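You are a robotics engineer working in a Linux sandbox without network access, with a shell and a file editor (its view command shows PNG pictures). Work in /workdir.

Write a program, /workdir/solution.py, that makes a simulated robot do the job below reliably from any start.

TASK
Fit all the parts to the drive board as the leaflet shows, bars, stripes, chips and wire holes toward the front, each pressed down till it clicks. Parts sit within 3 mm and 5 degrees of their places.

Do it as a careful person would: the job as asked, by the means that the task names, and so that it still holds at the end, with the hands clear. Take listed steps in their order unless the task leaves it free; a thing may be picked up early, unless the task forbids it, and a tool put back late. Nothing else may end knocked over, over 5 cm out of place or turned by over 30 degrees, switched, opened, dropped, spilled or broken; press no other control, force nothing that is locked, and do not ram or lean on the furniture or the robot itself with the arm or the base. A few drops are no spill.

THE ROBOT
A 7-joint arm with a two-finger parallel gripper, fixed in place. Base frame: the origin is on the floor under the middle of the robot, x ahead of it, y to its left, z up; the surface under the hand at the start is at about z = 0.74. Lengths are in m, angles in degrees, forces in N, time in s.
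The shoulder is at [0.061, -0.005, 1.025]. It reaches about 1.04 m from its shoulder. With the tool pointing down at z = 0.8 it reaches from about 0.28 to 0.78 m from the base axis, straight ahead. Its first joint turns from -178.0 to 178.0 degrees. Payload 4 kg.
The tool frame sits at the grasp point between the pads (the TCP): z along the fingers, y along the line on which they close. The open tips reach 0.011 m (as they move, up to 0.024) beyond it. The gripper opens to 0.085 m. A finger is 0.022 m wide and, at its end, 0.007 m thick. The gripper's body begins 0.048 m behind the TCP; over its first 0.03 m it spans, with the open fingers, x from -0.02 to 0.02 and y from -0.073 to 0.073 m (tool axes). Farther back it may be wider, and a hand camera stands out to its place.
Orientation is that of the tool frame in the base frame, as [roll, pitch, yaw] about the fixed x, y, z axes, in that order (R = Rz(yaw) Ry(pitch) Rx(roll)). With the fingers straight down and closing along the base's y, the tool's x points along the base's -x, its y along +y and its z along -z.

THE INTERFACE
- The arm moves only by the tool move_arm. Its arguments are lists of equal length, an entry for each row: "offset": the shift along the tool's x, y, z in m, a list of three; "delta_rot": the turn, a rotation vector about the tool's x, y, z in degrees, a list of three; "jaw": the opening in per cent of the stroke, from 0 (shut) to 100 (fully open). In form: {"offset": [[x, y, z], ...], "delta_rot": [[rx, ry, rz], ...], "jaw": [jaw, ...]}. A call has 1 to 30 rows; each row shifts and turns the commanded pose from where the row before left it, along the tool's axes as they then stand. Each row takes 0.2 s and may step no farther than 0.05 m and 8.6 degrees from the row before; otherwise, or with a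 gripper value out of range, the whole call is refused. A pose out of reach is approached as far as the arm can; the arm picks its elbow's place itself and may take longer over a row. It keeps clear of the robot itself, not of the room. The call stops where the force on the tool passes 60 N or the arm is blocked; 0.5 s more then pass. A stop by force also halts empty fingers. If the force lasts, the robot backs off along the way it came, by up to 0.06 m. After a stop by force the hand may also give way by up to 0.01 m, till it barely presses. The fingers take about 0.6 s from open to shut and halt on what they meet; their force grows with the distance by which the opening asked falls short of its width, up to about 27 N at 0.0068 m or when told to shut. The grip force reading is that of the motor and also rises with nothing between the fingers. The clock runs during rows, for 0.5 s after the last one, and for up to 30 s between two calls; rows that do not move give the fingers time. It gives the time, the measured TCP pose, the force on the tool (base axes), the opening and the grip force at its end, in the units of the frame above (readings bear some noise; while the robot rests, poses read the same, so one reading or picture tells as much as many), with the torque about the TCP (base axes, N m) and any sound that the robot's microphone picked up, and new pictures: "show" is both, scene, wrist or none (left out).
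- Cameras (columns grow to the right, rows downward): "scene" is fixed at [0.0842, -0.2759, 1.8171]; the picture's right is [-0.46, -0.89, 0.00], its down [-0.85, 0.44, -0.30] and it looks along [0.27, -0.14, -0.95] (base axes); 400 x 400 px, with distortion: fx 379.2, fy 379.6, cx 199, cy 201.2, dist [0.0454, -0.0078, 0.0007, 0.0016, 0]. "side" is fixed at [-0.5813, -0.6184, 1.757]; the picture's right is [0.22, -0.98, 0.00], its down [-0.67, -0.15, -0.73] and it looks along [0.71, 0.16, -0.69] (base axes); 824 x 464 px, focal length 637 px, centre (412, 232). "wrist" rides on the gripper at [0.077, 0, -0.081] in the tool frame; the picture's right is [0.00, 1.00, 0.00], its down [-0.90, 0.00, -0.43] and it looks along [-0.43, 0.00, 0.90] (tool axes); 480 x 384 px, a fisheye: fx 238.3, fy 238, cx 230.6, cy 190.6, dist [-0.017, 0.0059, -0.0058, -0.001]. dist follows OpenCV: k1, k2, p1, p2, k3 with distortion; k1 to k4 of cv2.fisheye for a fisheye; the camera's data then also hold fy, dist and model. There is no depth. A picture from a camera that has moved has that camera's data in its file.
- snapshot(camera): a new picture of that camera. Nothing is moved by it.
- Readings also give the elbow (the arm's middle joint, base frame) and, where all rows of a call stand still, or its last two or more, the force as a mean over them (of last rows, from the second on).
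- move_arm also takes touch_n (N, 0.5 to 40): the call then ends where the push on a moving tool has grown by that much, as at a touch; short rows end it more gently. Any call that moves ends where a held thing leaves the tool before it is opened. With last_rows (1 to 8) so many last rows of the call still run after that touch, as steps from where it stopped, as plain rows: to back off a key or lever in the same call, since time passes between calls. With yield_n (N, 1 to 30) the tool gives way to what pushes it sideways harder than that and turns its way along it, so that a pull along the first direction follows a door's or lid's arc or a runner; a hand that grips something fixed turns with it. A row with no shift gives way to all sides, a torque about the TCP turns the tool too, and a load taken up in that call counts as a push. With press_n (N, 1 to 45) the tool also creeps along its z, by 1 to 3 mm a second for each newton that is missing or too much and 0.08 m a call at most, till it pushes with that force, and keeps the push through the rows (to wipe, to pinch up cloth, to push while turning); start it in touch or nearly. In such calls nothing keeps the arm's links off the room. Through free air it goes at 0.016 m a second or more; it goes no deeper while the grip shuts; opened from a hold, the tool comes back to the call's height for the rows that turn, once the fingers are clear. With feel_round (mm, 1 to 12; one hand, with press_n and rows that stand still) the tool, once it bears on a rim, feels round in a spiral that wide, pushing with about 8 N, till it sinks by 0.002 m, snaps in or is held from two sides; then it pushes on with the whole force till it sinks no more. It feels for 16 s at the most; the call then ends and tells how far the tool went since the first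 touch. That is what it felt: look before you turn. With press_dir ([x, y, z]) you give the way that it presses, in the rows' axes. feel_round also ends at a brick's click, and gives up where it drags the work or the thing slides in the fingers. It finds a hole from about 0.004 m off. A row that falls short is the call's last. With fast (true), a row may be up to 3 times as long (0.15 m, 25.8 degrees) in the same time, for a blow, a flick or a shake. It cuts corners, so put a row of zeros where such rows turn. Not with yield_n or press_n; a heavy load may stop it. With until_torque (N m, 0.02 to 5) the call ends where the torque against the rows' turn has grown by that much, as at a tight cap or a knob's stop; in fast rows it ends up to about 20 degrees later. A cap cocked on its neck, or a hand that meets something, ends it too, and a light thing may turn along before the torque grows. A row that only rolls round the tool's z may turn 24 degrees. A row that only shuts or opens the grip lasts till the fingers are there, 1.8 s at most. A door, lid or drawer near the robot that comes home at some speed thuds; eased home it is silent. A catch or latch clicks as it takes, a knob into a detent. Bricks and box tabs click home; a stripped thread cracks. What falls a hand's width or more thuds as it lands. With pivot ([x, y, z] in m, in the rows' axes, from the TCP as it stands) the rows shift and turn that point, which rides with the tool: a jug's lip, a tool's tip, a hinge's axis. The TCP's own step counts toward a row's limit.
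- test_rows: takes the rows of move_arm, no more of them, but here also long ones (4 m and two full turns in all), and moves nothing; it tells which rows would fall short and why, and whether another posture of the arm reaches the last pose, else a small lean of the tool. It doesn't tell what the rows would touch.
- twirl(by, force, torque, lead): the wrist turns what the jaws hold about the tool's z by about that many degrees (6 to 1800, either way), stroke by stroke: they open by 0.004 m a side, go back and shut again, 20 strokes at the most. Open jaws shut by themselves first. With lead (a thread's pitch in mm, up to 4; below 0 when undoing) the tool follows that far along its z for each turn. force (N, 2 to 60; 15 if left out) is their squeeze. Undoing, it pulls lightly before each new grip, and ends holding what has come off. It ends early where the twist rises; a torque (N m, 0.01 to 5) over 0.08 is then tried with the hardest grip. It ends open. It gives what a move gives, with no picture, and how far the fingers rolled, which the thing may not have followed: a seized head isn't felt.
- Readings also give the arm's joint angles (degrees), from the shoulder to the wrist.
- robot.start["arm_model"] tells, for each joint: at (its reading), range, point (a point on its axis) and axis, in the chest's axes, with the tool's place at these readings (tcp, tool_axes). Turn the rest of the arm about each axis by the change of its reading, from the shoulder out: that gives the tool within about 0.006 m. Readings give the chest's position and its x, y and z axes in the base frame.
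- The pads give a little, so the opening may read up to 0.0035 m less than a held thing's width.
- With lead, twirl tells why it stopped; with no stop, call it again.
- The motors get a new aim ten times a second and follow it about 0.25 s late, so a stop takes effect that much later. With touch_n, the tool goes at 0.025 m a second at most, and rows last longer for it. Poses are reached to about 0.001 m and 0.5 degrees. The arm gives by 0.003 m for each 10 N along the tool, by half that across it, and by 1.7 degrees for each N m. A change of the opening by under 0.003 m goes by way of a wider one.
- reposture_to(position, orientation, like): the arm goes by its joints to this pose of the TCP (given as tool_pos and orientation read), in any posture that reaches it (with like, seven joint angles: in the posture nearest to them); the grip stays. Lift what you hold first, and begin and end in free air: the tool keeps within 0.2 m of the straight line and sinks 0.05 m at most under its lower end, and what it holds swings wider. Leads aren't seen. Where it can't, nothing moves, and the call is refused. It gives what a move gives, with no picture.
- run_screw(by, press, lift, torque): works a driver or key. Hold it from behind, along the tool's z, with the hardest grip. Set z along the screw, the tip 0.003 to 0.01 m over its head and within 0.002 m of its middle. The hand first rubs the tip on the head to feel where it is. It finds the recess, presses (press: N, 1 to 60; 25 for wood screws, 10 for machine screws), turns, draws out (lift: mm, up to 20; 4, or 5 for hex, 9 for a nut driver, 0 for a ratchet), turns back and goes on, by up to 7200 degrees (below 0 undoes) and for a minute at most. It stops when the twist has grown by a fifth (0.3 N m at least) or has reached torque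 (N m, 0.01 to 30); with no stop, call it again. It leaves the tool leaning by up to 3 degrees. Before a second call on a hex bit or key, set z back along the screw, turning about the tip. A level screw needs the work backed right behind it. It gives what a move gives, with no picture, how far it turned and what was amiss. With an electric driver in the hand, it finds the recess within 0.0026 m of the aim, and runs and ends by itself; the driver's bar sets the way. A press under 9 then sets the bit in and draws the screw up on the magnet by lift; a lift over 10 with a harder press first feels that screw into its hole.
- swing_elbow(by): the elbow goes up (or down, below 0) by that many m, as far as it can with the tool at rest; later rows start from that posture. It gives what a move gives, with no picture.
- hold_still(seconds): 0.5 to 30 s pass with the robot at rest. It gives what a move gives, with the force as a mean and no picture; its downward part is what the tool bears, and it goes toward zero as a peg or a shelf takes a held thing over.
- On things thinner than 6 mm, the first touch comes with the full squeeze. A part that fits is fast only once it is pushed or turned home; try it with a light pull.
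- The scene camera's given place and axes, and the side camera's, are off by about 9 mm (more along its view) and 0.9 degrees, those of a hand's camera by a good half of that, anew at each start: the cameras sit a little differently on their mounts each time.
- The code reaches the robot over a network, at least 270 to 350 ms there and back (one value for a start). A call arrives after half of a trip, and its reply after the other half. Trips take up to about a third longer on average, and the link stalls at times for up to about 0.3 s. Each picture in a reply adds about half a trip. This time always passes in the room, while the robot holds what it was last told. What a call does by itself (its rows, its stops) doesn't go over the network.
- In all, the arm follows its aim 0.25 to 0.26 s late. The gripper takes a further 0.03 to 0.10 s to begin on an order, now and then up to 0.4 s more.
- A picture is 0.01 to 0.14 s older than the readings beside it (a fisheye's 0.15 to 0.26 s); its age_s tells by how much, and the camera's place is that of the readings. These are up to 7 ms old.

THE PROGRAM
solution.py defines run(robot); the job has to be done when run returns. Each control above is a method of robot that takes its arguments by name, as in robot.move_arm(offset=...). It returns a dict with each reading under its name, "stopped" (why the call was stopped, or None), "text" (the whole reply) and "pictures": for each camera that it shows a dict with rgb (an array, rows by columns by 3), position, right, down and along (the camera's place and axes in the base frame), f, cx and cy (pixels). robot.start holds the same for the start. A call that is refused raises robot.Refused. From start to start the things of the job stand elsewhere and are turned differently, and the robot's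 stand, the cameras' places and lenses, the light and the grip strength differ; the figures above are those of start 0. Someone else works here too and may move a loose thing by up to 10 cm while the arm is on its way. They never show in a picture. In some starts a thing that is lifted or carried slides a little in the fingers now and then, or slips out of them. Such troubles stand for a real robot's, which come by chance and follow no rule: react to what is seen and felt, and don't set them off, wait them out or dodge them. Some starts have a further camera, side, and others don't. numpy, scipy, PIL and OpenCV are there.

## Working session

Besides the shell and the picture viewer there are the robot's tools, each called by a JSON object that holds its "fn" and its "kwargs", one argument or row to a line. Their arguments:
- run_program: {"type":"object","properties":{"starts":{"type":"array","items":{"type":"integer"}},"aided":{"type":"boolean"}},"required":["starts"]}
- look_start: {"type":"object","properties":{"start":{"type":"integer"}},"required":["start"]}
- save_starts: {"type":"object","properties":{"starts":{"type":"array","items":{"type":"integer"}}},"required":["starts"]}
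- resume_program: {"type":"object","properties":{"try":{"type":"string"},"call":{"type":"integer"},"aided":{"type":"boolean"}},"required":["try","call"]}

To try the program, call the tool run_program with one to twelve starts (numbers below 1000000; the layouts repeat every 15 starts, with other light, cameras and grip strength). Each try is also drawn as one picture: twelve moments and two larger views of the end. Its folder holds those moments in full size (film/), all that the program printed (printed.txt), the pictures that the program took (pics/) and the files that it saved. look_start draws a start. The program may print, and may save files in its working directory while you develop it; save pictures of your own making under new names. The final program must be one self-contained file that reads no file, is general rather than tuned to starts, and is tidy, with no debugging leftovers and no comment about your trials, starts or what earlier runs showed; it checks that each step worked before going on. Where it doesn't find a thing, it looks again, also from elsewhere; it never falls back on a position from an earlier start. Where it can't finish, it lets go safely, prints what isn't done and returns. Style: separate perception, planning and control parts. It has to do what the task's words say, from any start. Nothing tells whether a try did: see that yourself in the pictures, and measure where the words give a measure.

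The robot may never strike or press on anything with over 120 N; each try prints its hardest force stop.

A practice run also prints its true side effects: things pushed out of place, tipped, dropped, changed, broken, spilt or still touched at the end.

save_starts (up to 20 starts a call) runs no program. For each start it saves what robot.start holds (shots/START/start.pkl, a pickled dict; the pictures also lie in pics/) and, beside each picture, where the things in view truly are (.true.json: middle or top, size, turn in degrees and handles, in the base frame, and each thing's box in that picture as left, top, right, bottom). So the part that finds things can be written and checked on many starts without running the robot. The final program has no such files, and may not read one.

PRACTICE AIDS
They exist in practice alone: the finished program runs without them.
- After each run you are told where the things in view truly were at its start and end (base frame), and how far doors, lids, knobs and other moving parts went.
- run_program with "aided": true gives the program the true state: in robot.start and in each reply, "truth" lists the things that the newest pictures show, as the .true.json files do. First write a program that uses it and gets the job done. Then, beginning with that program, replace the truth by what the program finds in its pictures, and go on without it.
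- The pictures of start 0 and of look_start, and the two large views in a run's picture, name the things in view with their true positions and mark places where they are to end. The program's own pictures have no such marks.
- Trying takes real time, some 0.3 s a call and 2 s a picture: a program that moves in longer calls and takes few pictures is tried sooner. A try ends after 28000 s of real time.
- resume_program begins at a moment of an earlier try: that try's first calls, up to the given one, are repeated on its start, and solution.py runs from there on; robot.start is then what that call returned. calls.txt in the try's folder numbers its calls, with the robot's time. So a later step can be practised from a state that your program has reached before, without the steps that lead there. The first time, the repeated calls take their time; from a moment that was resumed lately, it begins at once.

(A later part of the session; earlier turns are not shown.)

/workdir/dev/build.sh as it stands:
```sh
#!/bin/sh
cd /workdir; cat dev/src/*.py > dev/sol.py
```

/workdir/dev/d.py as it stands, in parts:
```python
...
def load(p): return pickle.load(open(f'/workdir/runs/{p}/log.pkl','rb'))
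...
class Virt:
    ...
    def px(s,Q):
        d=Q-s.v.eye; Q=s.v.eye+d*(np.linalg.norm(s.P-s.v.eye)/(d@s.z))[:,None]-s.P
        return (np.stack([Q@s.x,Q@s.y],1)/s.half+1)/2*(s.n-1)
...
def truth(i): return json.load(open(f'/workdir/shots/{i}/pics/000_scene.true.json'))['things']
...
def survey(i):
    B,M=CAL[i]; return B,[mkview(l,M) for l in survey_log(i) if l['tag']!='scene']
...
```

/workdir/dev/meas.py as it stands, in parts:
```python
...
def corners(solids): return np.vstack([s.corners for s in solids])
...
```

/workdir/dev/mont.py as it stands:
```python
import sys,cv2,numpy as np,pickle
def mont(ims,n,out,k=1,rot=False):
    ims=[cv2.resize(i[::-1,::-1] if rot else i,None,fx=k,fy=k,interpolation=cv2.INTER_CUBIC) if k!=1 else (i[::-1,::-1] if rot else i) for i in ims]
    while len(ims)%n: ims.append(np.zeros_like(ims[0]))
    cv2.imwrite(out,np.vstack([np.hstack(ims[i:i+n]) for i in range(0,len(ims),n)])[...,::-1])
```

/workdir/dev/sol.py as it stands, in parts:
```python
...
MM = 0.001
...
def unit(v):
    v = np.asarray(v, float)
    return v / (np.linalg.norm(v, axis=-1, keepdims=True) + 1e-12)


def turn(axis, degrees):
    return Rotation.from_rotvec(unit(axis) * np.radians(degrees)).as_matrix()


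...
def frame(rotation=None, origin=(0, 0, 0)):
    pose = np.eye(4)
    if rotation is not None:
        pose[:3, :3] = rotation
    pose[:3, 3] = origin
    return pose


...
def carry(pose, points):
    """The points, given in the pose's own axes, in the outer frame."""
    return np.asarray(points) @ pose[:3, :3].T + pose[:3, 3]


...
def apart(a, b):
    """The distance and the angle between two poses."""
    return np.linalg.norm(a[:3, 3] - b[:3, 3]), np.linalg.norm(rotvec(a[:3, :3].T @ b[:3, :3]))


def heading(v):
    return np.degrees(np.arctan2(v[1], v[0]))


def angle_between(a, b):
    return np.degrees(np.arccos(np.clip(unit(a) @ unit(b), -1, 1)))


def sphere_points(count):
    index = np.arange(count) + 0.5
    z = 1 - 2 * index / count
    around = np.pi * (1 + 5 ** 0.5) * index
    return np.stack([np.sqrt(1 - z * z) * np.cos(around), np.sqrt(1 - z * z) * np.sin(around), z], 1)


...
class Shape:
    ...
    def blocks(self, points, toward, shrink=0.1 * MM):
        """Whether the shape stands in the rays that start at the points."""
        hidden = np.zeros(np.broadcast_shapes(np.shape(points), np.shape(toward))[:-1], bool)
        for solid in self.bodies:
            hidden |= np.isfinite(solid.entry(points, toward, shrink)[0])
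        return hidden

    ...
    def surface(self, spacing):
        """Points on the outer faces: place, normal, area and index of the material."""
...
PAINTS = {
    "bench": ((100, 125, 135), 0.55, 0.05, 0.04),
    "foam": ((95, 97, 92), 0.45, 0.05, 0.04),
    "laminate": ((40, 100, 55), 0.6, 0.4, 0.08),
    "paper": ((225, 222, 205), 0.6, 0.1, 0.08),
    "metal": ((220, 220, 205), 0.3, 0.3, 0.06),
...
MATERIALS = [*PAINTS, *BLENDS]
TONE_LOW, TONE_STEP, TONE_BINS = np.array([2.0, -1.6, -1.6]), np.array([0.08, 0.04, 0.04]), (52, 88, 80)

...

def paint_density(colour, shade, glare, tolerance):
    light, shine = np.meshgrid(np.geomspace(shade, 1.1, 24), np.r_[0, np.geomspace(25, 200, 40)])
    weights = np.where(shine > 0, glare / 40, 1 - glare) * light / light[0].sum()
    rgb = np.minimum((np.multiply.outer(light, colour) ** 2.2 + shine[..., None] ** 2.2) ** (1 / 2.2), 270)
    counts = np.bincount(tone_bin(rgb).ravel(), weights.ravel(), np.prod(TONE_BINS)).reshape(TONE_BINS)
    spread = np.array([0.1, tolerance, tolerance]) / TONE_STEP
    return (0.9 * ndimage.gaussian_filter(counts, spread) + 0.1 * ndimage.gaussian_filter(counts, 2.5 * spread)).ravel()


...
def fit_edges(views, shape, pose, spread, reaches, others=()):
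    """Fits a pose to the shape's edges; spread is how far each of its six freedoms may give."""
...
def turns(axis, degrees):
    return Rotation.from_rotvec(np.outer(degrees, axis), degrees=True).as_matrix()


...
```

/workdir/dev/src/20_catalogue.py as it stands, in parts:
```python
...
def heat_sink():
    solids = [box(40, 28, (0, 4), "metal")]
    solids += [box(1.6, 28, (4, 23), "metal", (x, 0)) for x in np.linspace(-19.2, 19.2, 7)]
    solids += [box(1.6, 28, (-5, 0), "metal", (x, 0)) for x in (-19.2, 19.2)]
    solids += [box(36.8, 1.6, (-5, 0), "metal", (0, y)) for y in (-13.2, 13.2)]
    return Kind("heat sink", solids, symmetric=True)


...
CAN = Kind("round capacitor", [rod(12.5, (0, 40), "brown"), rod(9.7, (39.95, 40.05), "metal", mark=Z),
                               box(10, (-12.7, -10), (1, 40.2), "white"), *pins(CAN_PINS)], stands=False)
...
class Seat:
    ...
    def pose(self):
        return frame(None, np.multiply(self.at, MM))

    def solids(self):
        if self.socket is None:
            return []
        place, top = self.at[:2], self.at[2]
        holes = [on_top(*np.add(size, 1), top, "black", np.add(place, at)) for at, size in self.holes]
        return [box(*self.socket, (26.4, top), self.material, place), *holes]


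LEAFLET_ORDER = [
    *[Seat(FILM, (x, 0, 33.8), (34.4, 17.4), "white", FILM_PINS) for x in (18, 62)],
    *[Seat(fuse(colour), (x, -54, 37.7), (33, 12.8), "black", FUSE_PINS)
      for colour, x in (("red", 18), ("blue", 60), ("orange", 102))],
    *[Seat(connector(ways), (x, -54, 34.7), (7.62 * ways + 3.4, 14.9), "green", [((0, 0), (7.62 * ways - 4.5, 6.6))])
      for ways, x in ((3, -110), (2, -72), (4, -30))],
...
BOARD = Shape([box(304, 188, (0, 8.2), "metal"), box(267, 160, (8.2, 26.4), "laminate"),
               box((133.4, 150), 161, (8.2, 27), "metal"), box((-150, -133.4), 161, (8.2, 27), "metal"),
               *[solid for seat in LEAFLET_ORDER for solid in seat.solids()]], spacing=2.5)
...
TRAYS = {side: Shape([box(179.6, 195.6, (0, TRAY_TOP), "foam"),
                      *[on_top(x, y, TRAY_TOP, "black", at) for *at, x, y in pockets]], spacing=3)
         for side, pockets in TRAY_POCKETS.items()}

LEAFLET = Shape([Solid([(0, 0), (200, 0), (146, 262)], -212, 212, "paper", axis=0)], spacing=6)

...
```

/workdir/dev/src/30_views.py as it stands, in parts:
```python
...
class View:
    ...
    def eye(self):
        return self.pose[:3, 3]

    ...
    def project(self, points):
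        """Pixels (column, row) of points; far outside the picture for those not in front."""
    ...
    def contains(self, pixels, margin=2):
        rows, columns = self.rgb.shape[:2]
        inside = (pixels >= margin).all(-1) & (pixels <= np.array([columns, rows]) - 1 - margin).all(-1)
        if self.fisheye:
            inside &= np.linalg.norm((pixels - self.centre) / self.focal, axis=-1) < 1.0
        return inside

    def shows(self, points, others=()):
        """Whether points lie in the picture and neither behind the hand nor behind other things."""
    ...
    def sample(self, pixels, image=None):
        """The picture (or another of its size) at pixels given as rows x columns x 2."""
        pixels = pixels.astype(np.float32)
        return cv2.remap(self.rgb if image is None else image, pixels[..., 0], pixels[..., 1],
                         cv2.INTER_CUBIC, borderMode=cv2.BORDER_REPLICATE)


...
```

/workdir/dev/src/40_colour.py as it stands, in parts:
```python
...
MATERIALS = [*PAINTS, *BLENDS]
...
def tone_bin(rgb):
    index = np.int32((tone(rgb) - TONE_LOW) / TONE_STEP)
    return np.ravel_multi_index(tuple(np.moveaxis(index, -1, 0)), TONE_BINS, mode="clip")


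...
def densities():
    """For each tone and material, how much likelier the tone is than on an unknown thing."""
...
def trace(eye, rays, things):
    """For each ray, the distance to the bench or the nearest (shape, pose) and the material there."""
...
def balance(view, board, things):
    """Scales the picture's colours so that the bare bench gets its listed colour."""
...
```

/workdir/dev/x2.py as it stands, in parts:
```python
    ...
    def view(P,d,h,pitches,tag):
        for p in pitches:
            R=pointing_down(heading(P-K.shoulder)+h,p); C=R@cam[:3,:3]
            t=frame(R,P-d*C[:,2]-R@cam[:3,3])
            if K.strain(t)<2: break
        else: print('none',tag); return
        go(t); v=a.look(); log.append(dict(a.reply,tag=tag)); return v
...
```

View /workdir/v/t.png

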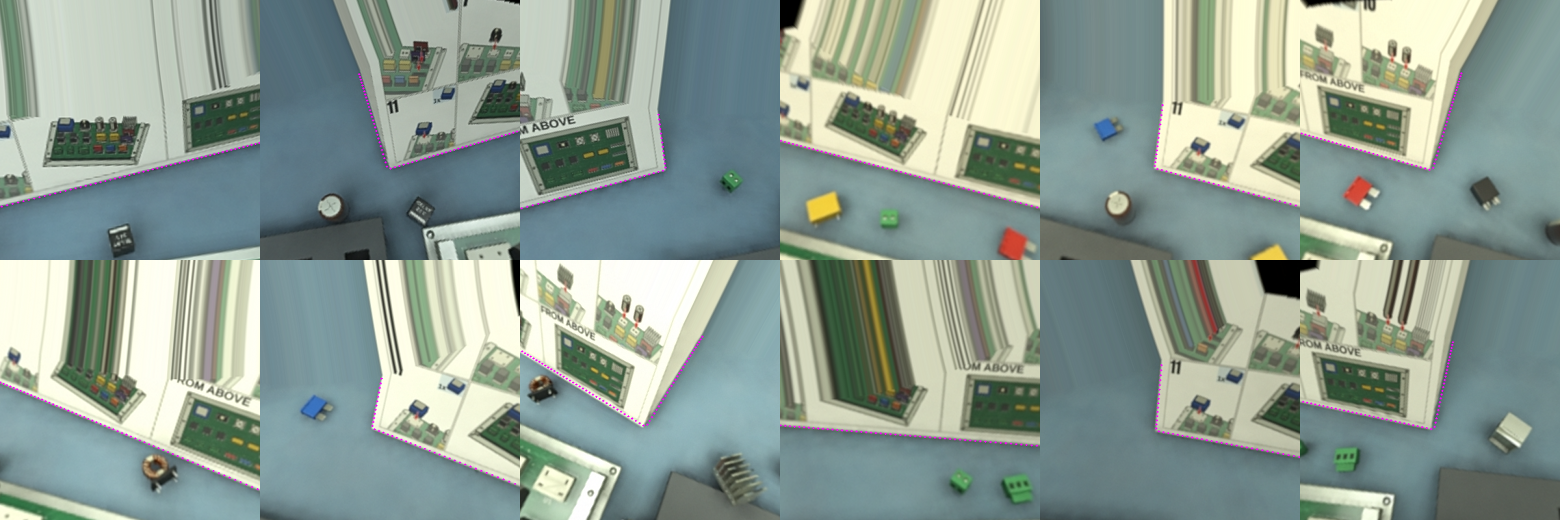

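```bash
cd /workdir/dev && sed -i 's/"paper", axis=0/"anything", axis=0/; ' src/20_catalogue.py && sed -i '/"paper": /d' src/40_colour.py && cat > src/50_parts.py <<'E'


# =============================================================================
# Perception: the parts
# =============================================================================

SIGHTS = sphere_points(400).astype(np.float32)
CUBE_TURNS = Rotation.create_group("O").as_matrix()
EVIDENCE_CAP = 3.0


def evidence(rgb, expected, materials, blur):
    """For each material, a picture of how strongly the colours speak for it against what is expected there."""
    density = densities()[tone_bin(rgb)]
    behind = np.zeros(expected.shape, np.float32)
    for index in np.unique(expected):
        behind += cv2.GaussianBlur(np.float32(expected == index), (0, 0), blur) * density[..., index]
    own = np.moveaxis(density[..., [MATERIALS.index(name) for name in materials]], -1, 0)
    return np.clip(np.log((own + 0.05) / (behind + 0.5)), -EVIDENCE_CAP, EVIDENCE_CAP)


class Patch:
    """The part of a view round a point, with the depth of known things and the evidence for materials."""

    def __init__(self, view, centre, half, things, materials):
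        self.eye, distance = view.eye, np.linalg.norm(centre - view.eye)
        along = unit(centre - view.eye)
        right = unit(np.cross(view.pose[:3, 1], along))
        self.axes = np.stack([right, np.cross(along, right), along], 1)
        self.focal = view.focal[0]
        self.middle = int(np.ceil(half / distance * self.focal))
        self.size = 2 * self.middle + 1
        u, v = np.meshgrid(*[(np.arange(self.size) - self.middle) / self.focal] * 2)
        rays = unit(np.stack([u, v, np.ones(u.shape)], -1)) @ self.axes.T
        pixels = view.project(self.eye + rays)
        depth, expected = (each.reshape(u.shape) for each in trace(self.eye, rays.reshape(-1, 3), things + view.hand))
        depth = depth * (rays @ along)
        near = cv2.dilate(np.uint8(depth < 0.7 * distance), np.ones((5, 5))) > 0
        self.depth = np.where(view.contains(pixels) & ~near, depth, 0).astype(np.float32)
        self.rgb = view.sample(pixels) * view.gain
        self.evidence = evidence(self.rgb, expected, materials, 1.0).reshape(-1, self.size).astype(np.float32)


@functools.lru_cache
def surface_samples(shape, spacing):
    """Points about the shape's middle, their materials, and each one's area as seen from each of SIGHTS."""
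    points, normals, areas, materials = shape.surface(spacing)
    facing = np.maximum(SIGHTS @ normals.T, 0)
    facing[shape.blocks(points[None] + normals * 0.2 * MM, SIGHTS[:, None])] = 0
    return np.float32(points - shape.middle), np.float32(materials), np.float32(facing * areas)


def colour_scores(shape, patches, rotations, middles, spacing):
    """For poses of the shape: the summed evidence of the pixels that it covers, and their number."""
    points, materials, areas = surface_samples(shape, spacing)
    scores, counts = np.zeros((2, len(rotations)))
    for patch in patches:
        turned = np.float32(patch.axes.T @ rotations)
        offsets = np.float32((middles - patch.eye) @ patch.axes)
        x, y, z = ((turned[:, axis] @ points.T + offsets[:, axis, None]) for axis in range(3))
        scale = np.float32(patch.focal) / z
        column, row = x * scale + patch.middle, np.clip(y * scale + patch.middle, 0, patch.size - 1)
        sight = np.argmin(np.einsum("nij,ni->nj", turned, offsets) @ SIGHTS.T, 1)
        weight = areas[sight] * scale * scale * (z < cv2.remap(patch.depth, column, row, cv2.INTER_NEAREST) + 2 * MM)
        value = cv2.remap(patch.evidence, column, row + materials * patch.size, cv2.INTER_LINEAR)
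        scores += np.einsum("np,np->n", weight, value)
        counts += weight.sum(1)
    return scores, counts


def distinct(rotations, scores, count, angle):
    """The indices of the best rotations that are at least an angle apart."""
    kept, free = [], np.ones(len(scores), bool)
    flat = rotations.reshape(-1, 9)
    while free.any() and len(kept) < count:
        kept.append(np.argmax(np.where(free, scores, -np.inf)))
        free &= flat @ flat[kept[-1]] < 1 + 2 * np.cos(np.radians(angle))
    return kept


def climb(score, rotations, middles, shifts, radius, children=12):
    """Improves each pose by random steps that shrink through the given sizes."""
    random = np.random.default_rng(0)
    count = len(rotations)
    for shift in shifts:
        steps = random.normal(size=(count, children, 6)) * shift * (random.random((count, children, 6)) < 0.6)
        steps[:, 0] = 0
        tried = Rotation.from_rotvec(steps[..., 3:].reshape(-1, 3) * 1.5 / radius).as_matrix()
        tried = tried @ np.repeat(rotations, children, 0), (middles[:, None] + steps[..., :3]).reshape(-1, 3)
        scores = score(*tried)
        best = scores.reshape(count, children).argmax(1) + np.arange(count) * children
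        rotations, middles = tried[0][best], tried[1][best]
    return rotations, middles, scores[best]


@functools.lru_cache
def trial_rotations():
    """Each face up at each heading, and an even spread of all other rotations."""
    faces = [np.eye(3), turn(X, 90), turn(X, -90), turn(Y, 90), turn(Y, -90), turn(X, 180)]
    faces += [turn(np.cross(up, Z), angle_between(up, Z)) for up in sphere_points(70)]
    return np.array([turn(Z, yaw) @ face for face in faces for yaw in range(0, 360, 20)])


def search_pose(kind, patches, guess):
    """Likely poses of a part whose middle is near a guess, the best first."""
    shape = kind.shape
    coarse, fine = (lambda *poses, k=k: colour_scores(shape, patches, *poses, shape.radius / k)[0] for k in (5, 11))
    rotations = trial_rotations()
    middles = guess + (shape.middle - shape.solids[0].corners.mean(0)) @ rotations.transpose(0, 2, 1) / 2
    rotations, middles, scores = climb(coarse, rotations, middles, [3 * MM], shape.radius, 3)
    for count, shifts in ((150, (3, 2.5, 2)), (40, (2, 1.5, 1.5, 1, 1))):
        kept = distinct(rotations, scores, count, 15)
        rotations, middles, scores = climb(coarse, rotations[kept], middles[kept], np.multiply(shifts, MM), shape.radius)
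    best = scores.argmax()
    hub = shape.solids[0].corners.mean(0) - shape.middle if kind.name != "heat sink" else np.zeros(3)
    twins = rotations[best] @ (turns(Z, np.arange(0, 360, 15)) if kind is CAN else CUBE_TURNS)
    rotations = np.vstack([rotations, twins])
    middles = np.vstack([middles, middles[best] + rotations[best] @ hub - twins @ hub])
    rotations, middles, scores = climb(coarse, rotations, middles, [1.0 * MM, 0.7 * MM], shape.radius)
    kept = distinct(rotations, fine(rotations, middles), 8, 20)
    shifts = np.geomspace(1.0, 0.25, 8) * MM
    rotations, middles, scores = climb(fine, rotations[kept], middles[kept], shifts, shape.radius)
    order = distinct(rotations, scores, 8, 15)
    return [frame(rotations[i], middles[i] - rotations[i] @ shape.middle) for i in order], scores[order]


def best_views(views, point, things, count):
    """The nearest views that show the point, from directions that differ."""
    cloud = point + 0.012 * sphere_points(14) * (1, 1, 0.3) + 0.005 * Z
    merit = np.array([view.shows(cloud, things).mean() ** 2 / np.linalg.norm(view.eye - point) ** 2 for view in views])
    sights = unit([view.eye - point for view in views])
    chosen = []
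    while merit.max() > 2 and len(chosen) < count:
        chosen.append(merit.argmax())
        merit = merit * np.clip(np.linalg.norm(sights - sights[chosen[-1]], axis=1) / 0.5, 0, 1)
    return [views[index] for index in chosen]
E
cat >> d.py <<'E'
FURN=pickle.load(open('/workdir/v/furn.pkl','rb'))
KINDS={s.kind.name:s.kind for s in LEAFLET_ORDER}
TN={'three-way connector':'3-way connector','two-way connector':'2-way connector','four-way connector':'4-way connector','cube relay':'relay'}
def world(i):
    B,V=survey(i); T,Lf=FURN[i]; things=[(BOARD,B),*[(TRAYS[k],T[k]) for k in T],(LEAFLET,Lf)]
    for v in V: balance(v,B,things)
    return B,V,things
def tr(i): return [(KINDS[TN.get(t['name'],t['name'])],t) for t in truth(i)]
def errs(kind,p,t):
    tilt=angle_between(p[:3,2],Z); yaw=heading(p[:3,0]); per=180 if kind.symmetric else 360
    return np.linalg.norm(carry(p,kind.shape.middle)-t['centre'])*1000,tilt-t.get('tilt',0),(yaw-t['yaw']+per/2)%per-per/2
E
cat > t5.py <<'E'
from d import *
i=int(sys.argv[1]); B,V,things=world(i); ims=[]
for kind,t in tr(i):
    t0=time.time(); c=np.array(t['centre']); vs=best_views(V,c,things,3)
    P=[Patch(v,c,kind.shape.radius+0.015,things,kind.shape.materials) for v in vs]; t1=time.time()
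    ps,sc=search_pose(kind,P,c+(.002,-.002,.001))
    print('%-17s'%kind.name,len(vs),'tilt',t.get('tilt'),'err %.1f %.0f %.0f'%errs(kind,ps[0],t),np.int32(sc[:4]),'%.1f %.1f'%(t1-t0,time.time()-t1))
    ims+=[Virt(v,c,0.03,190).shape(kind.shape,ps[0]).im for v in (vs*3)[:3]]
mont(ims,9,'../v/t.png',0.9)
E
python t5.py 0
```

```text
film capacitor    3 tilt 0 err 3.1 4 -2 [1765 1652 1554 1534] 0.5 0.3
film capacitor    3 tilt 90 err 4.8 -20 -35 [2693 2684 2631 2624] 0.0 0.1
red fuse          3 tilt 88 err 2.3 -4 0 [1580 1557 1500 1478] 0.0 0.2
blue fuse         3 tilt 88 err 1.8 -9 -2 [1509 1467 1232 1171] 0.0 0.2
orange fuse       3 tilt 88 err 2.4 -9 2 [2233 2217 2190 2124] 0.0 0.2
3-way connector   3 tilt 0 err 3.6 9 179 [1549 1503 1503 1481] 0.0 0.2
2-way connector   3 tilt 0 err 9.6 168 178 [738 712 709 678] 0.0 0.2
4-way connector   3 tilt 0 err 12.0 151 173 [2369 2367 2333 2288] 0.0 0.2
relay             3 tilt 0 err 3.6 168 -91 [1432 1409 1400 1389] 0.0 0.4
relay             3 tilt 90 err 2.3 10 -170 [3722 3696 3669 3651] 0.0 0.1
relay             3 tilt 0 err 3.1 6 2 [2528 2502 2495 2469] 0.0 0.1
red card          3 tilt 0 err 16.6 90 -61 [-514 -535 -588 -680] 0.0 0.2
purple card       3 tilt 0 err 15.3 87 -78 [-342 -382 -393 -478] 0.0 0.2
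ring inductor     3 tilt 0 err 2.5 1 -1 [1032 1009  861  658] 0.0 0.8
power module      3 tilt 0 err 8.5 164 179 [3446 3422 3413 3368] 0.0 0.4
round capacitor   3 tilt 0 err 4.4 12 -3 [-172 -296 -299 -351] 0.0 0.4
```

View /workdir/v/t.png

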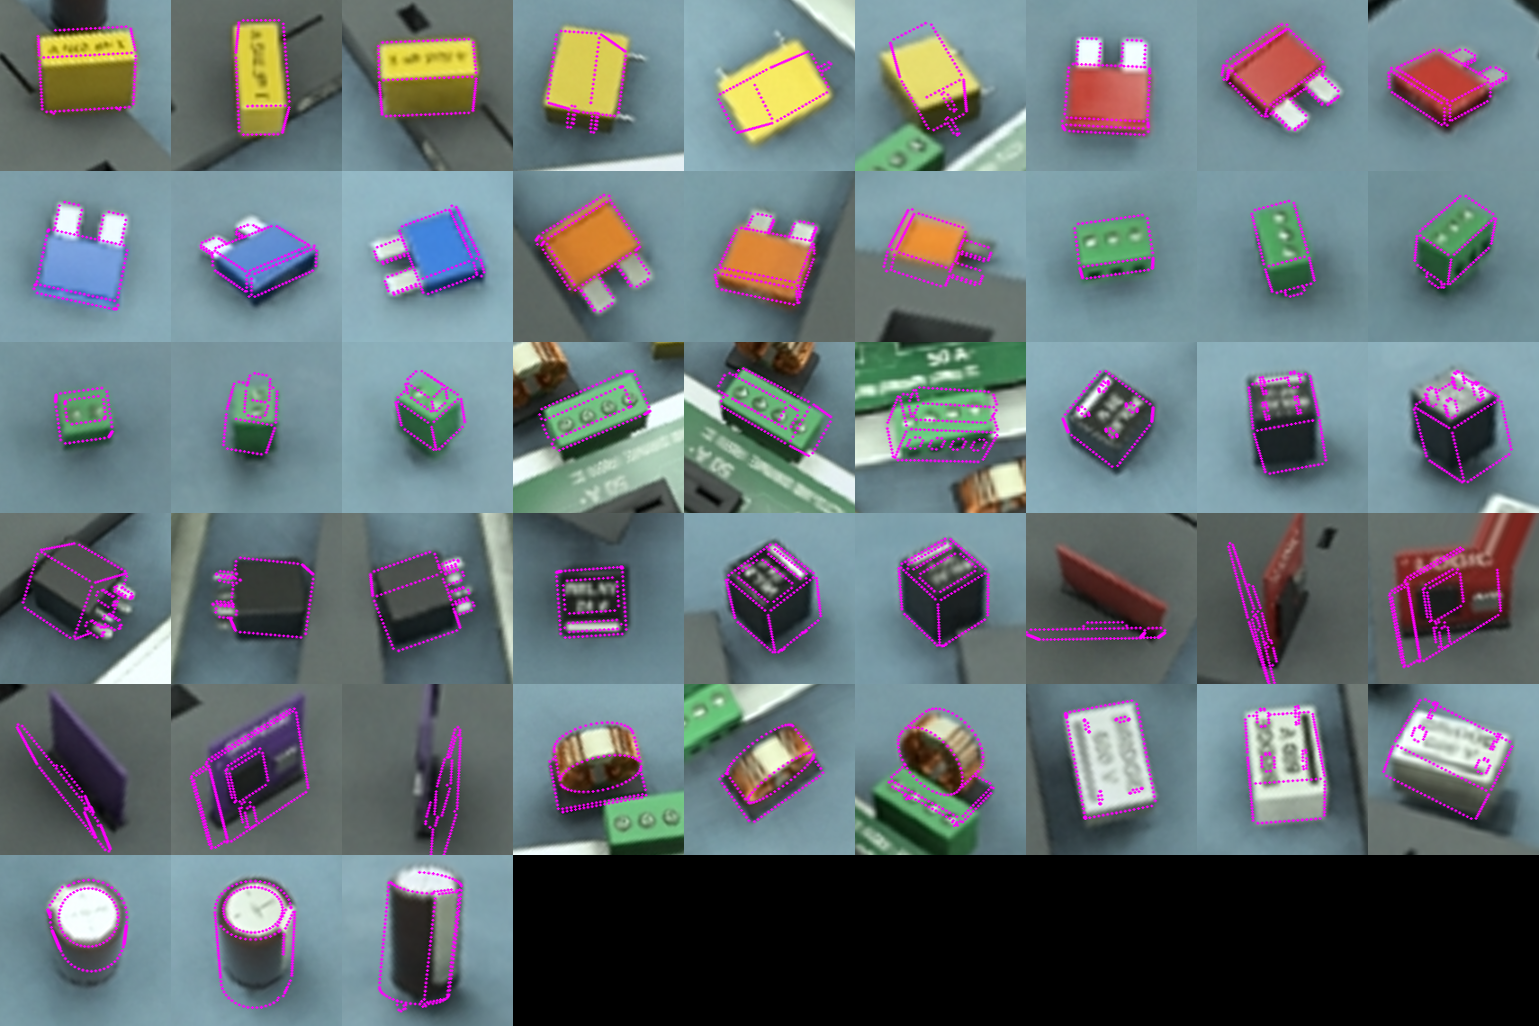

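```bash
cd /workdir/dev && cat > gt.py <<'E'
from d import *
from multiprocessing import Pool
FREE=(.002,)*3+(.05,)*3
def one(i):
    B,V,things=world(i); out=[]
    for kind,t in tr(i):
        c=np.array(t['centre']); vs=best_views(V,c,things,5); tilt=t.get('tilt',0); sh=kind.shape
        if tilt<2: Rs=[turn(Z,t['yaw'])]
        else:
            Rs=[]
            for a in range(0,360,6):
                R=turn((np.cos(np.radians(a)),np.sin(np.radians(a)),0),tilt)
                if abs(R[2,0])<0.97: Rs.append(turn(Z,t['yaw']-heading(R[:,0]))@R)
                else: Rs+=[turn(Z,y)@R for y in range(0,360,10)]
        Rs=np.array(Rs)
        P=[Patch(v,c,sh.radius+0.015,things,sh.materials) for v in vs]
        sc=colour_scores(sh,P,Rs,np.tile(c,(len(Rs),1)),sh.radius/11)[0]
        res=[]
        for k in distinct(Rs,sc,4,20):
            p,s=fit_edges(vs,sh,frame(Rs[k],c-Rs[k]@sh.middle),(.0005,)*3+(.02,)*3,(2.5,2,1.5),things); res.append((s+0.5*sc[k]/abs(sc).max(),s,p))
        _,s,p=max(res,key=lambda r:r[0]); out.append((kind.name,p,s,tilt))
    return out
if __name__=='__main__':
    G=Pool(2).map(one,range(15)); pickle.dump(G,open('../v/gt.pkl','wb'))
    for n in KINDS: print(n,' '.join('%d:%.2f'%(t,s) for g in G for k,p,s,t in g if k==n))
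E
OMP_NUM_THREADS=1 python gt.py
```

```text
film capacitor 0:0.82 90:0.32 90:0.85 90:0.27 68:0.75 90:0.32 90:0.82 90:0.30 90:0.75 90:0.69 82:0.74 180:0.73 90:0.74 90:0.74 90:0.83 90:0.49 90:0.81 90:0.78 90:0.21 90:0.27 66:0.67 90:0.76 90:0.69 90:0.74 90:0.81 90:0.81 90:0.24 90:0.79 90:0.77 90:0.77
red fuse 88:0.79 88:0.77 88:0.67 88:0.83 88:0.65 100:0.54 88:0.62 101:0.63 88:0.83 88:0.72 88:0.72 87:0.63 88:0.69 88:0.80 88:0.80
blue fuse 88:0.80 88:0.78 88:0.69 88:0.75 88:0.68 88:0.74 88:0.77 88:0.84 88:0.66 88:0.76 88:0.71 88:0.70 88:0.79 88:0.80 104:0.59
orange fuse 88:0.67 88:0.73 88:0.75 88:0.72 88:0.72 88:0.53 93:0.65 88:0.80 88:0.78 88:0.68 88:0.67 88:0.74 88:0.69 88:0.76 100:0.64
3-way connector 0:0.82 0:0.83 0:0.78 0:0.82 0:0.83 0:0.78 0:0.83 0:0.86 0:0.82 0:0.81 0:0.74 0:0.84 90:0.41 0:0.88 0:0.78
2-way connector 0:0.86 0:0.83 0:0.82 0:0.83 0:0.77 0:0.79 0:0.80 0:0.78 0:0.81 90:0.75 0:0.75 0:0.78 0:0.77 0:0.85 0:0.81
4-way connector 0:0.84 21:0.78 0:0.84 0:0.82 0:0.79 0:0.84 0:0.81 0:0.86 0:0.86 0:0.87 0:0.74 0:0.79 0:0.81 21:0.84 90:0.40
relay 0:0.79 90:0.75 0:0.80 0:0.65 0:0.72 0:0.68 0:0.70 0:0.70 90:0.76 0:0.70 0:0.81 0:0.80 0:0.64 90:0.70 0:0.70 0:0.65 90:0.72 90:0.69 0:0.73 0:0.71 0:0.73 90:0.81 0:0.78 0:0.80 0:0.77 0:0.77 0:0.75 0:0.77 90:0.75 0:0.74 0:0.54 0:0.64 0:0.65 0:0.68 0:0.68 0:0.73 0:0.71 90:0.62 0:0.66 0:0.76 0:0.66 0:0.77 0:0.68 90:0.83 0:0.78
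red card 0:0.63 0:0.61 0:0.56 0:0.62 0:0.58 0:0.55 0:0.59 0:0.72 0:0.70 0:0.59 0:0.50 0:0.58 0:0.50 0:0.54 0:0.63
purple card 0:0.56 0:0.55 0:0.60 0:0.59 0:0.49 0:0.57 0:0.55 0:0.74 0:0.53 0:0.55 0:0.53 0:0.50 0:0.53 0:0.59 0:0.58
ring inductor 0:0.64 0:0.72 0:0.75 0:0.74 0:0.67 0:0.59 98:0.73 0:0.75 0:0.71 0:0.65 6:0.52 0:0.68 0:0.68 98:0.69 98:0.64
power module 0:0.91 0:0.85 0:0.77 0:0.81 0:0.78 0:0.77 0:0.86 0:0.87 0:0.91 0:0.85 0:0.69 0:0.78 51:0.72 0:0.92 0:0.83
heat sink 
round capacitor 0:0.76 0:0.78 0:0.69 0:0.70 0:0.69 0:0.63 0:0.66 0:0.78 0:0.72 69:0.70 0:0.67 0:0.67 0:0.74 90:0.78 0:0.71
transformer 
```

```bash
cd /workdir/dev && cat > px.py <<'E'
from d import *
from multiprocessing import Pool
import collections
G=pickle.load(open('../v/gt.pkl','rb'))
def one(i):
    B,V,things=world(i); D=collections.defaultdict(list)
    parts=[(KINDS[n].shape,p) for n,p,s,t in G[i]]
    for (n,p,s,t) in G[i]:
        if s<0.48: continue
        sh=KINDS[n].shape; c=carry(p,sh.middle)
        for v in V:
            if np.linalg.norm(v.eye-c)>0.36 or not v.contains(v.project(c),10): continue
            P=Patch(v,c,sh.radius+0.012,things,['black'])
            u,w=np.meshgrid(*[(np.arange(P.size)-P.middle)/P.focal]*2); rays=(unit(np.stack([u,w,u*0+1],-1))@P.axes.T).reshape(-1,3)
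            d0,m0=trace(v.eye,rays,things+parts+v.hand); d1,m1=trace(v.eye,rays,[(sh,p)])
            own=(np.abs(d0-d1)<1e-6)&(m1!=0); m0=m0.reshape(u.shape); own=own.reshape(u.shape); ok=P.depth>0
            for m in np.unique(m0):
                name=MATERIALS[m]
                k=cv2.erode(np.uint8((m0==m)&own),cv2.getStructuringElement(cv2.MORPH_CROSS,(3,3)))>0
                if (k&ok).any(): D[name,n].append(P.rgb[k&ok])
                if name in('bench','foam','laminate','metal','white','black'):
                    k=cv2.erode(np.uint8((m0==m)&~own),np.ones((3,3)))>0
                    if (k&ok).any(): D[name,'bg'].append(P.rgb[k&ok][::7])
    return {k:np.vstack(v) for k,v in D.items()}
if __name__=='__main__':
    R=Pool(2).map(one,range(15)); D={k:np.vstack([r[k] for r in R if k in r]) for k in sorted({k for r in R for k in r})}
    pickle.dump(D,open('../v/px.pkl','wb'))
E
OMP_NUM_THREADS=1 python px.py; cat > pl.py <<'E'
from d import *
D=pickle.load(open('../v/px.pkl','rb')); ims=[]; T=densities()
for (m,n),c in D.items():
    if len(c)<300 or ('way' in n and n[0]!='4') or (m=='metal' and n not in('bg','red fuse','round capacitor')): continue
    h=np.bincount(tone_bin(c),minlength=np.prod(TONE_BINS)).reshape(TONE_BINS); q=T[:,MATERIALS.index(m)].reshape(TONE_BINS); r=[]
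    for ax in (2,1):
        a=h.sum(ax)[::-1]; b=q.sum(ax)[::-1]; a=np.clip(1+np.log10(a/a.max()+1e-9)/2.5,0,1); b=np.clip(1+np.log10(b/b.max()+1e-9)/2.5,0,1)
        r.append(cv2.resize(np.uint8(np.stack([a,a*0.5+b*0.5,b],-1)*255),(264,130),interpolation=0))
    im=np.vstack(r); im[-1]=im[:,-1]=90; cv2.putText(im,f'{m}/{n[:9]} {len(c)}',(2,255),0,0.42,(255,255,255)); ims.append(im)
mont(ims,6,'../v/t.png')
E
python pl.py
```

```text
(no output)
```

View /workdir/v/t.png

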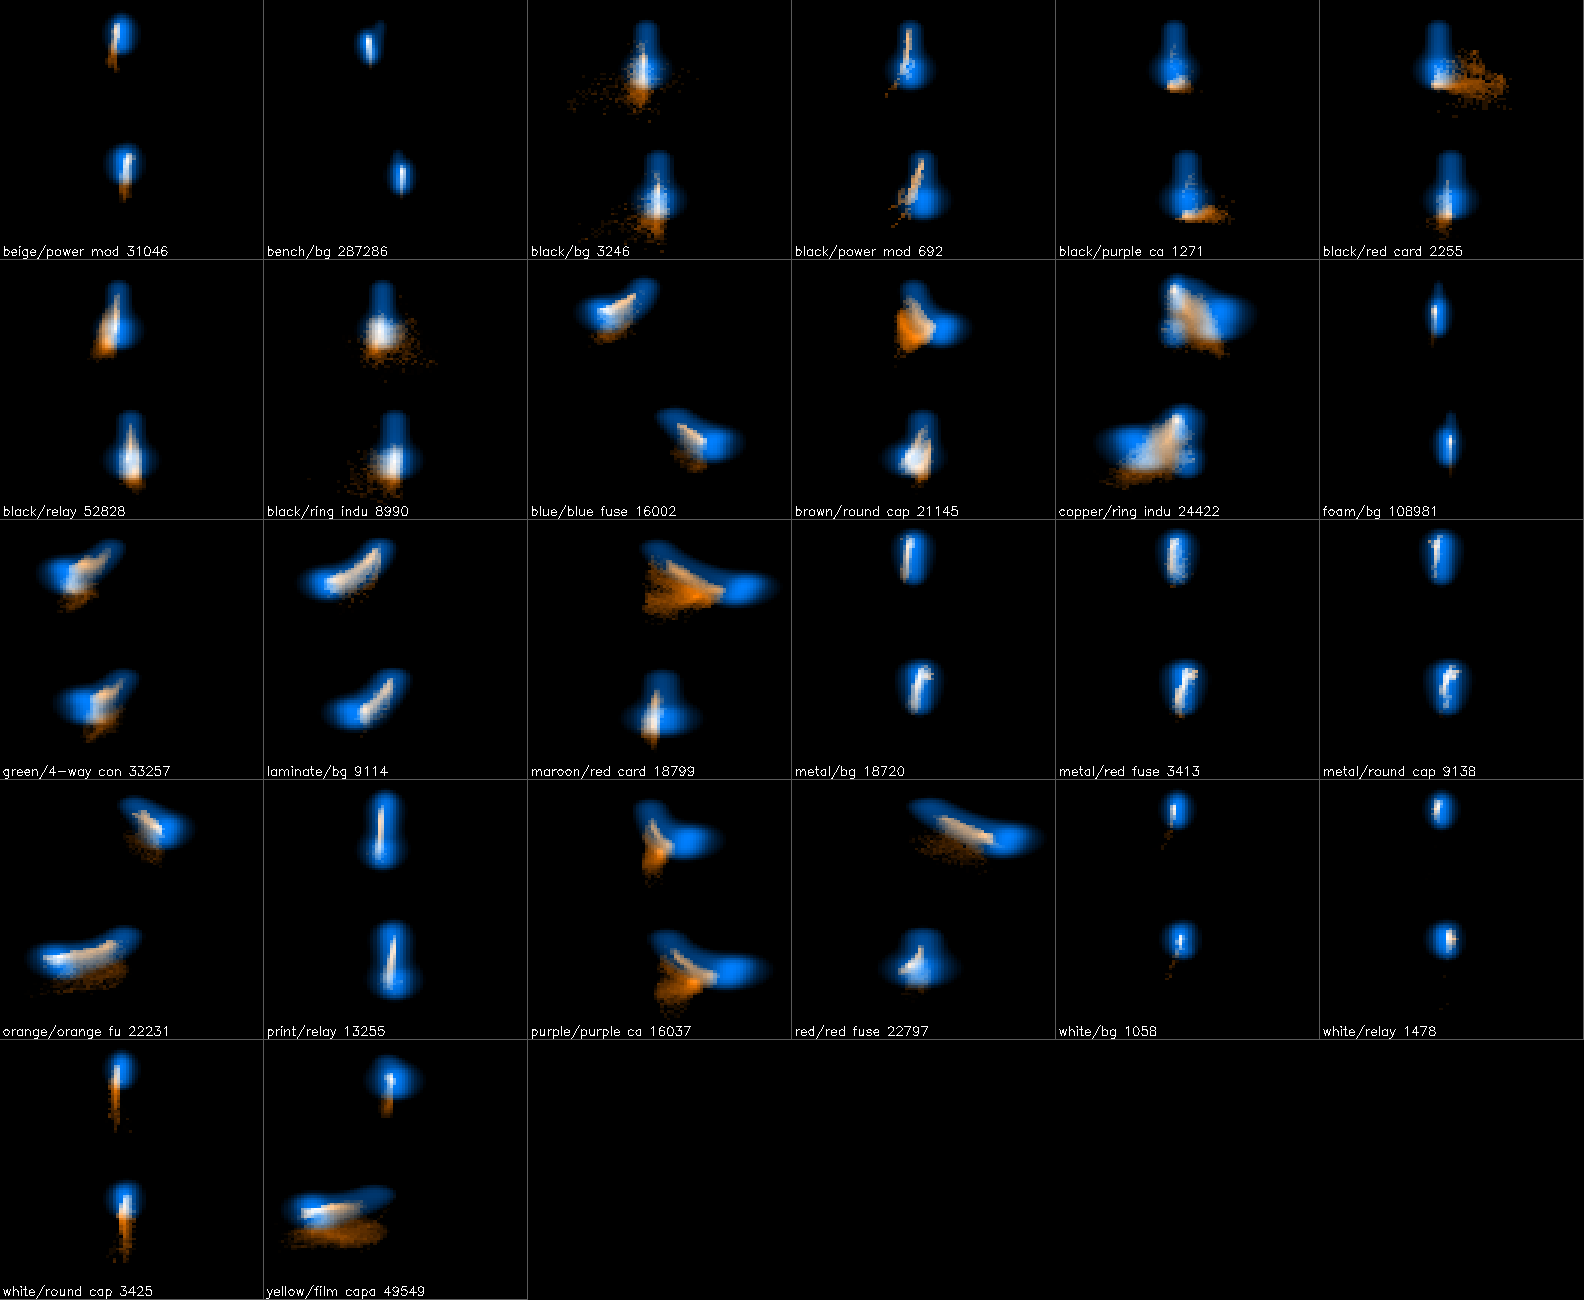

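```bash
cd /workdir/dev && python - <<'E'
s=open('src/40_colour.py').read()
i=s.index('def paint_density'); j=s.index('@functools.lru_cache\ndef densities')
s=s[:i]+'''def paint_density(colour, shade, glare, mirror, tolerance):
    light, shine, tint = np.meshgrid(np.geomspace(shade, 1, 30), np.r_[0, np.geomspace(25, 200, 30)],
                                     np.linspace(0.2, 1, 6) * mirror)
    weights = np.where(shine > 0, glare / 30, 1 - glare) * np.where(light > 0.75, 1, 0.4 * light / 0.75)
    sources = ((light, colour), (shine * light, NEUTRAL), (tint, PAINTS["bench"][0]))
    rgb = np.minimum(sum(np.multiply.outer(share, tinge) ** 2.2 for share, tinge in sources) ** (1 / 2.2), 270)
    counts = np.bincount(tone_bin(rgb).ravel(), weights.ravel() / weights.sum(), np.prod(TONE_BINS))
    spread = np.array([0.1, tolerance, tolerance]) / TONE_STEP
    return sum(share * ndimage.gaussian_filter(counts.reshape(TONE_BINS), width * spread).ravel()
               for share, width in ((0.88, 1), (0.12, 2.5)))


'''+s[j:]
s=s.replace('TONE_LOW, TONE_STEP','NEUTRAL = (0.97, 1, 0.98)\nTONE_LOW, TONE_STEP',1)
import re
s=re.sub(r'\), (0\.\d+), (0\.\d+), (0\.\d+)\),',r'), \1, \2, 0.3, \3),',s)
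open('src/40_colour.py','w').write(s)
E
cat > fitc.py <<'E'
from d import *
import sol
from scipy.optimize import minimize
from multiprocessing import Pool
D=pickle.load(open('../v/px.pkl','rb'))
def one(m):
    src={'wire':'copper'}.get(m,m)
    sets=[c for (k,n),c in D.items() if k==src and len(c)>300 and not(m=='black' and 'card' in n)]
    if not sets: return m,PAINTS[m],0
    h=sum(np.bincount(tone_bin(c),minlength=np.prod(TONE_BINS))/len(c)**0.5 for c in sets); h/=h.sum(); idx=np.flatnonzero(h); h=h[idx]
    extra=0; w=1
    if m=='wire': extra=(0.15*paint_density(*PAINTS['beige'])+0.05*paint_density(*PAINTS['black']))[idx]; w=0.8
    un=lambda x:(tuple(np.exp(x[:3])),float(np.clip(x[3],.15,.9)),float(np.clip(x[4],0.02,.95)),float(np.clip(x[5],0.01,.9)),float(np.clip(x[6]/5,.02,.2)))
    f=lambda x:-h@np.log((w*paint_density(*un(x))[idx]+extra)*20000+0.05)
    c,*r=PAINTS[m]; x0=np.r_[np.log(c),r[:3],r[3]*5*0.7]
    for k in range(2):
        o=minimize(f,x0,method='Nelder-Mead',options=dict(maxfev=220,initial_simplex=np.vstack([x0,x0+np.eye(7)*0.12]))); x0=o.x
    return m,un(o.x),-o.fun
if __name__=='__main__':
    for m,p,l in Pool(2).imap(one,list(PAINTS)): print('    "%s": ((%d, %d, %d), %.2f, %.2f, %.2f, %.3f),'%(m,*p[0],*p[1:]),'# %.1f'%l,flush=True)
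E
time OMP_NUM_THREADS=1 python fitc.py
```

```text
    "bench": ((101, 126, 135), 0.57, 0.02, 0.50, 0.020), # 6.3
    "foam": ((81, 87, 85), 0.90, 0.02, 0.14, 0.020), # 6.7
    "laminate": ((38, 93, 57), 0.79, 0.95, 0.14, 0.020), # 4.0
    "metal": ((214, 224, 206), 0.26, 0.34, 0.26, 0.037), # 3.7
    "white": ((207, 213, 191), 0.26, 0.02, 0.62, 0.026), # 4.4
    "beige": ((186, 202, 186), 0.27, 0.02, 0.30, 0.023), # 5.2
    "black": ((47, 54, 51), 0.15, 0.31, 0.21, 0.045), # 3.0
    "yellow": ((230, 207, 60), 0.25, 0.02, 0.50, 0.020), # 3.3
    "red": ((172, 55, 41), 0.63, 0.63, 0.20, 0.022), # 3.3
    "orange": ((209, 123, 38), 0.56, 0.28, 0.50, 0.033), # 2.9
    "blue": ((46, 93, 165), 0.67, 0.42, 0.63, 0.020), # 3.9
    "green": ((65, 144, 84), 0.31, 0.87, 0.20, 0.029), # 2.9
    "navy": ((35, 66, 135), 0.55, 0.15, 0.30, 0.080), # 0.0
    "brown": ((55, 42, 31), 0.24, 0.11, 0.42, 0.031), # 3.1
    "maroon": ((105, 38, 30), 0.18, 0.76, 0.11, 0.034), # 2.4
    "purple": ((70, 50, 97), 0.17, 0.60, 0.15, 0.020), # 3.0
    "wire": ((115, 77, 35), 0.31, 0.95, 0.01, 0.071), # 1.7
real	0m47.602s
user	1m23.347s
sys	0m6.239s
```

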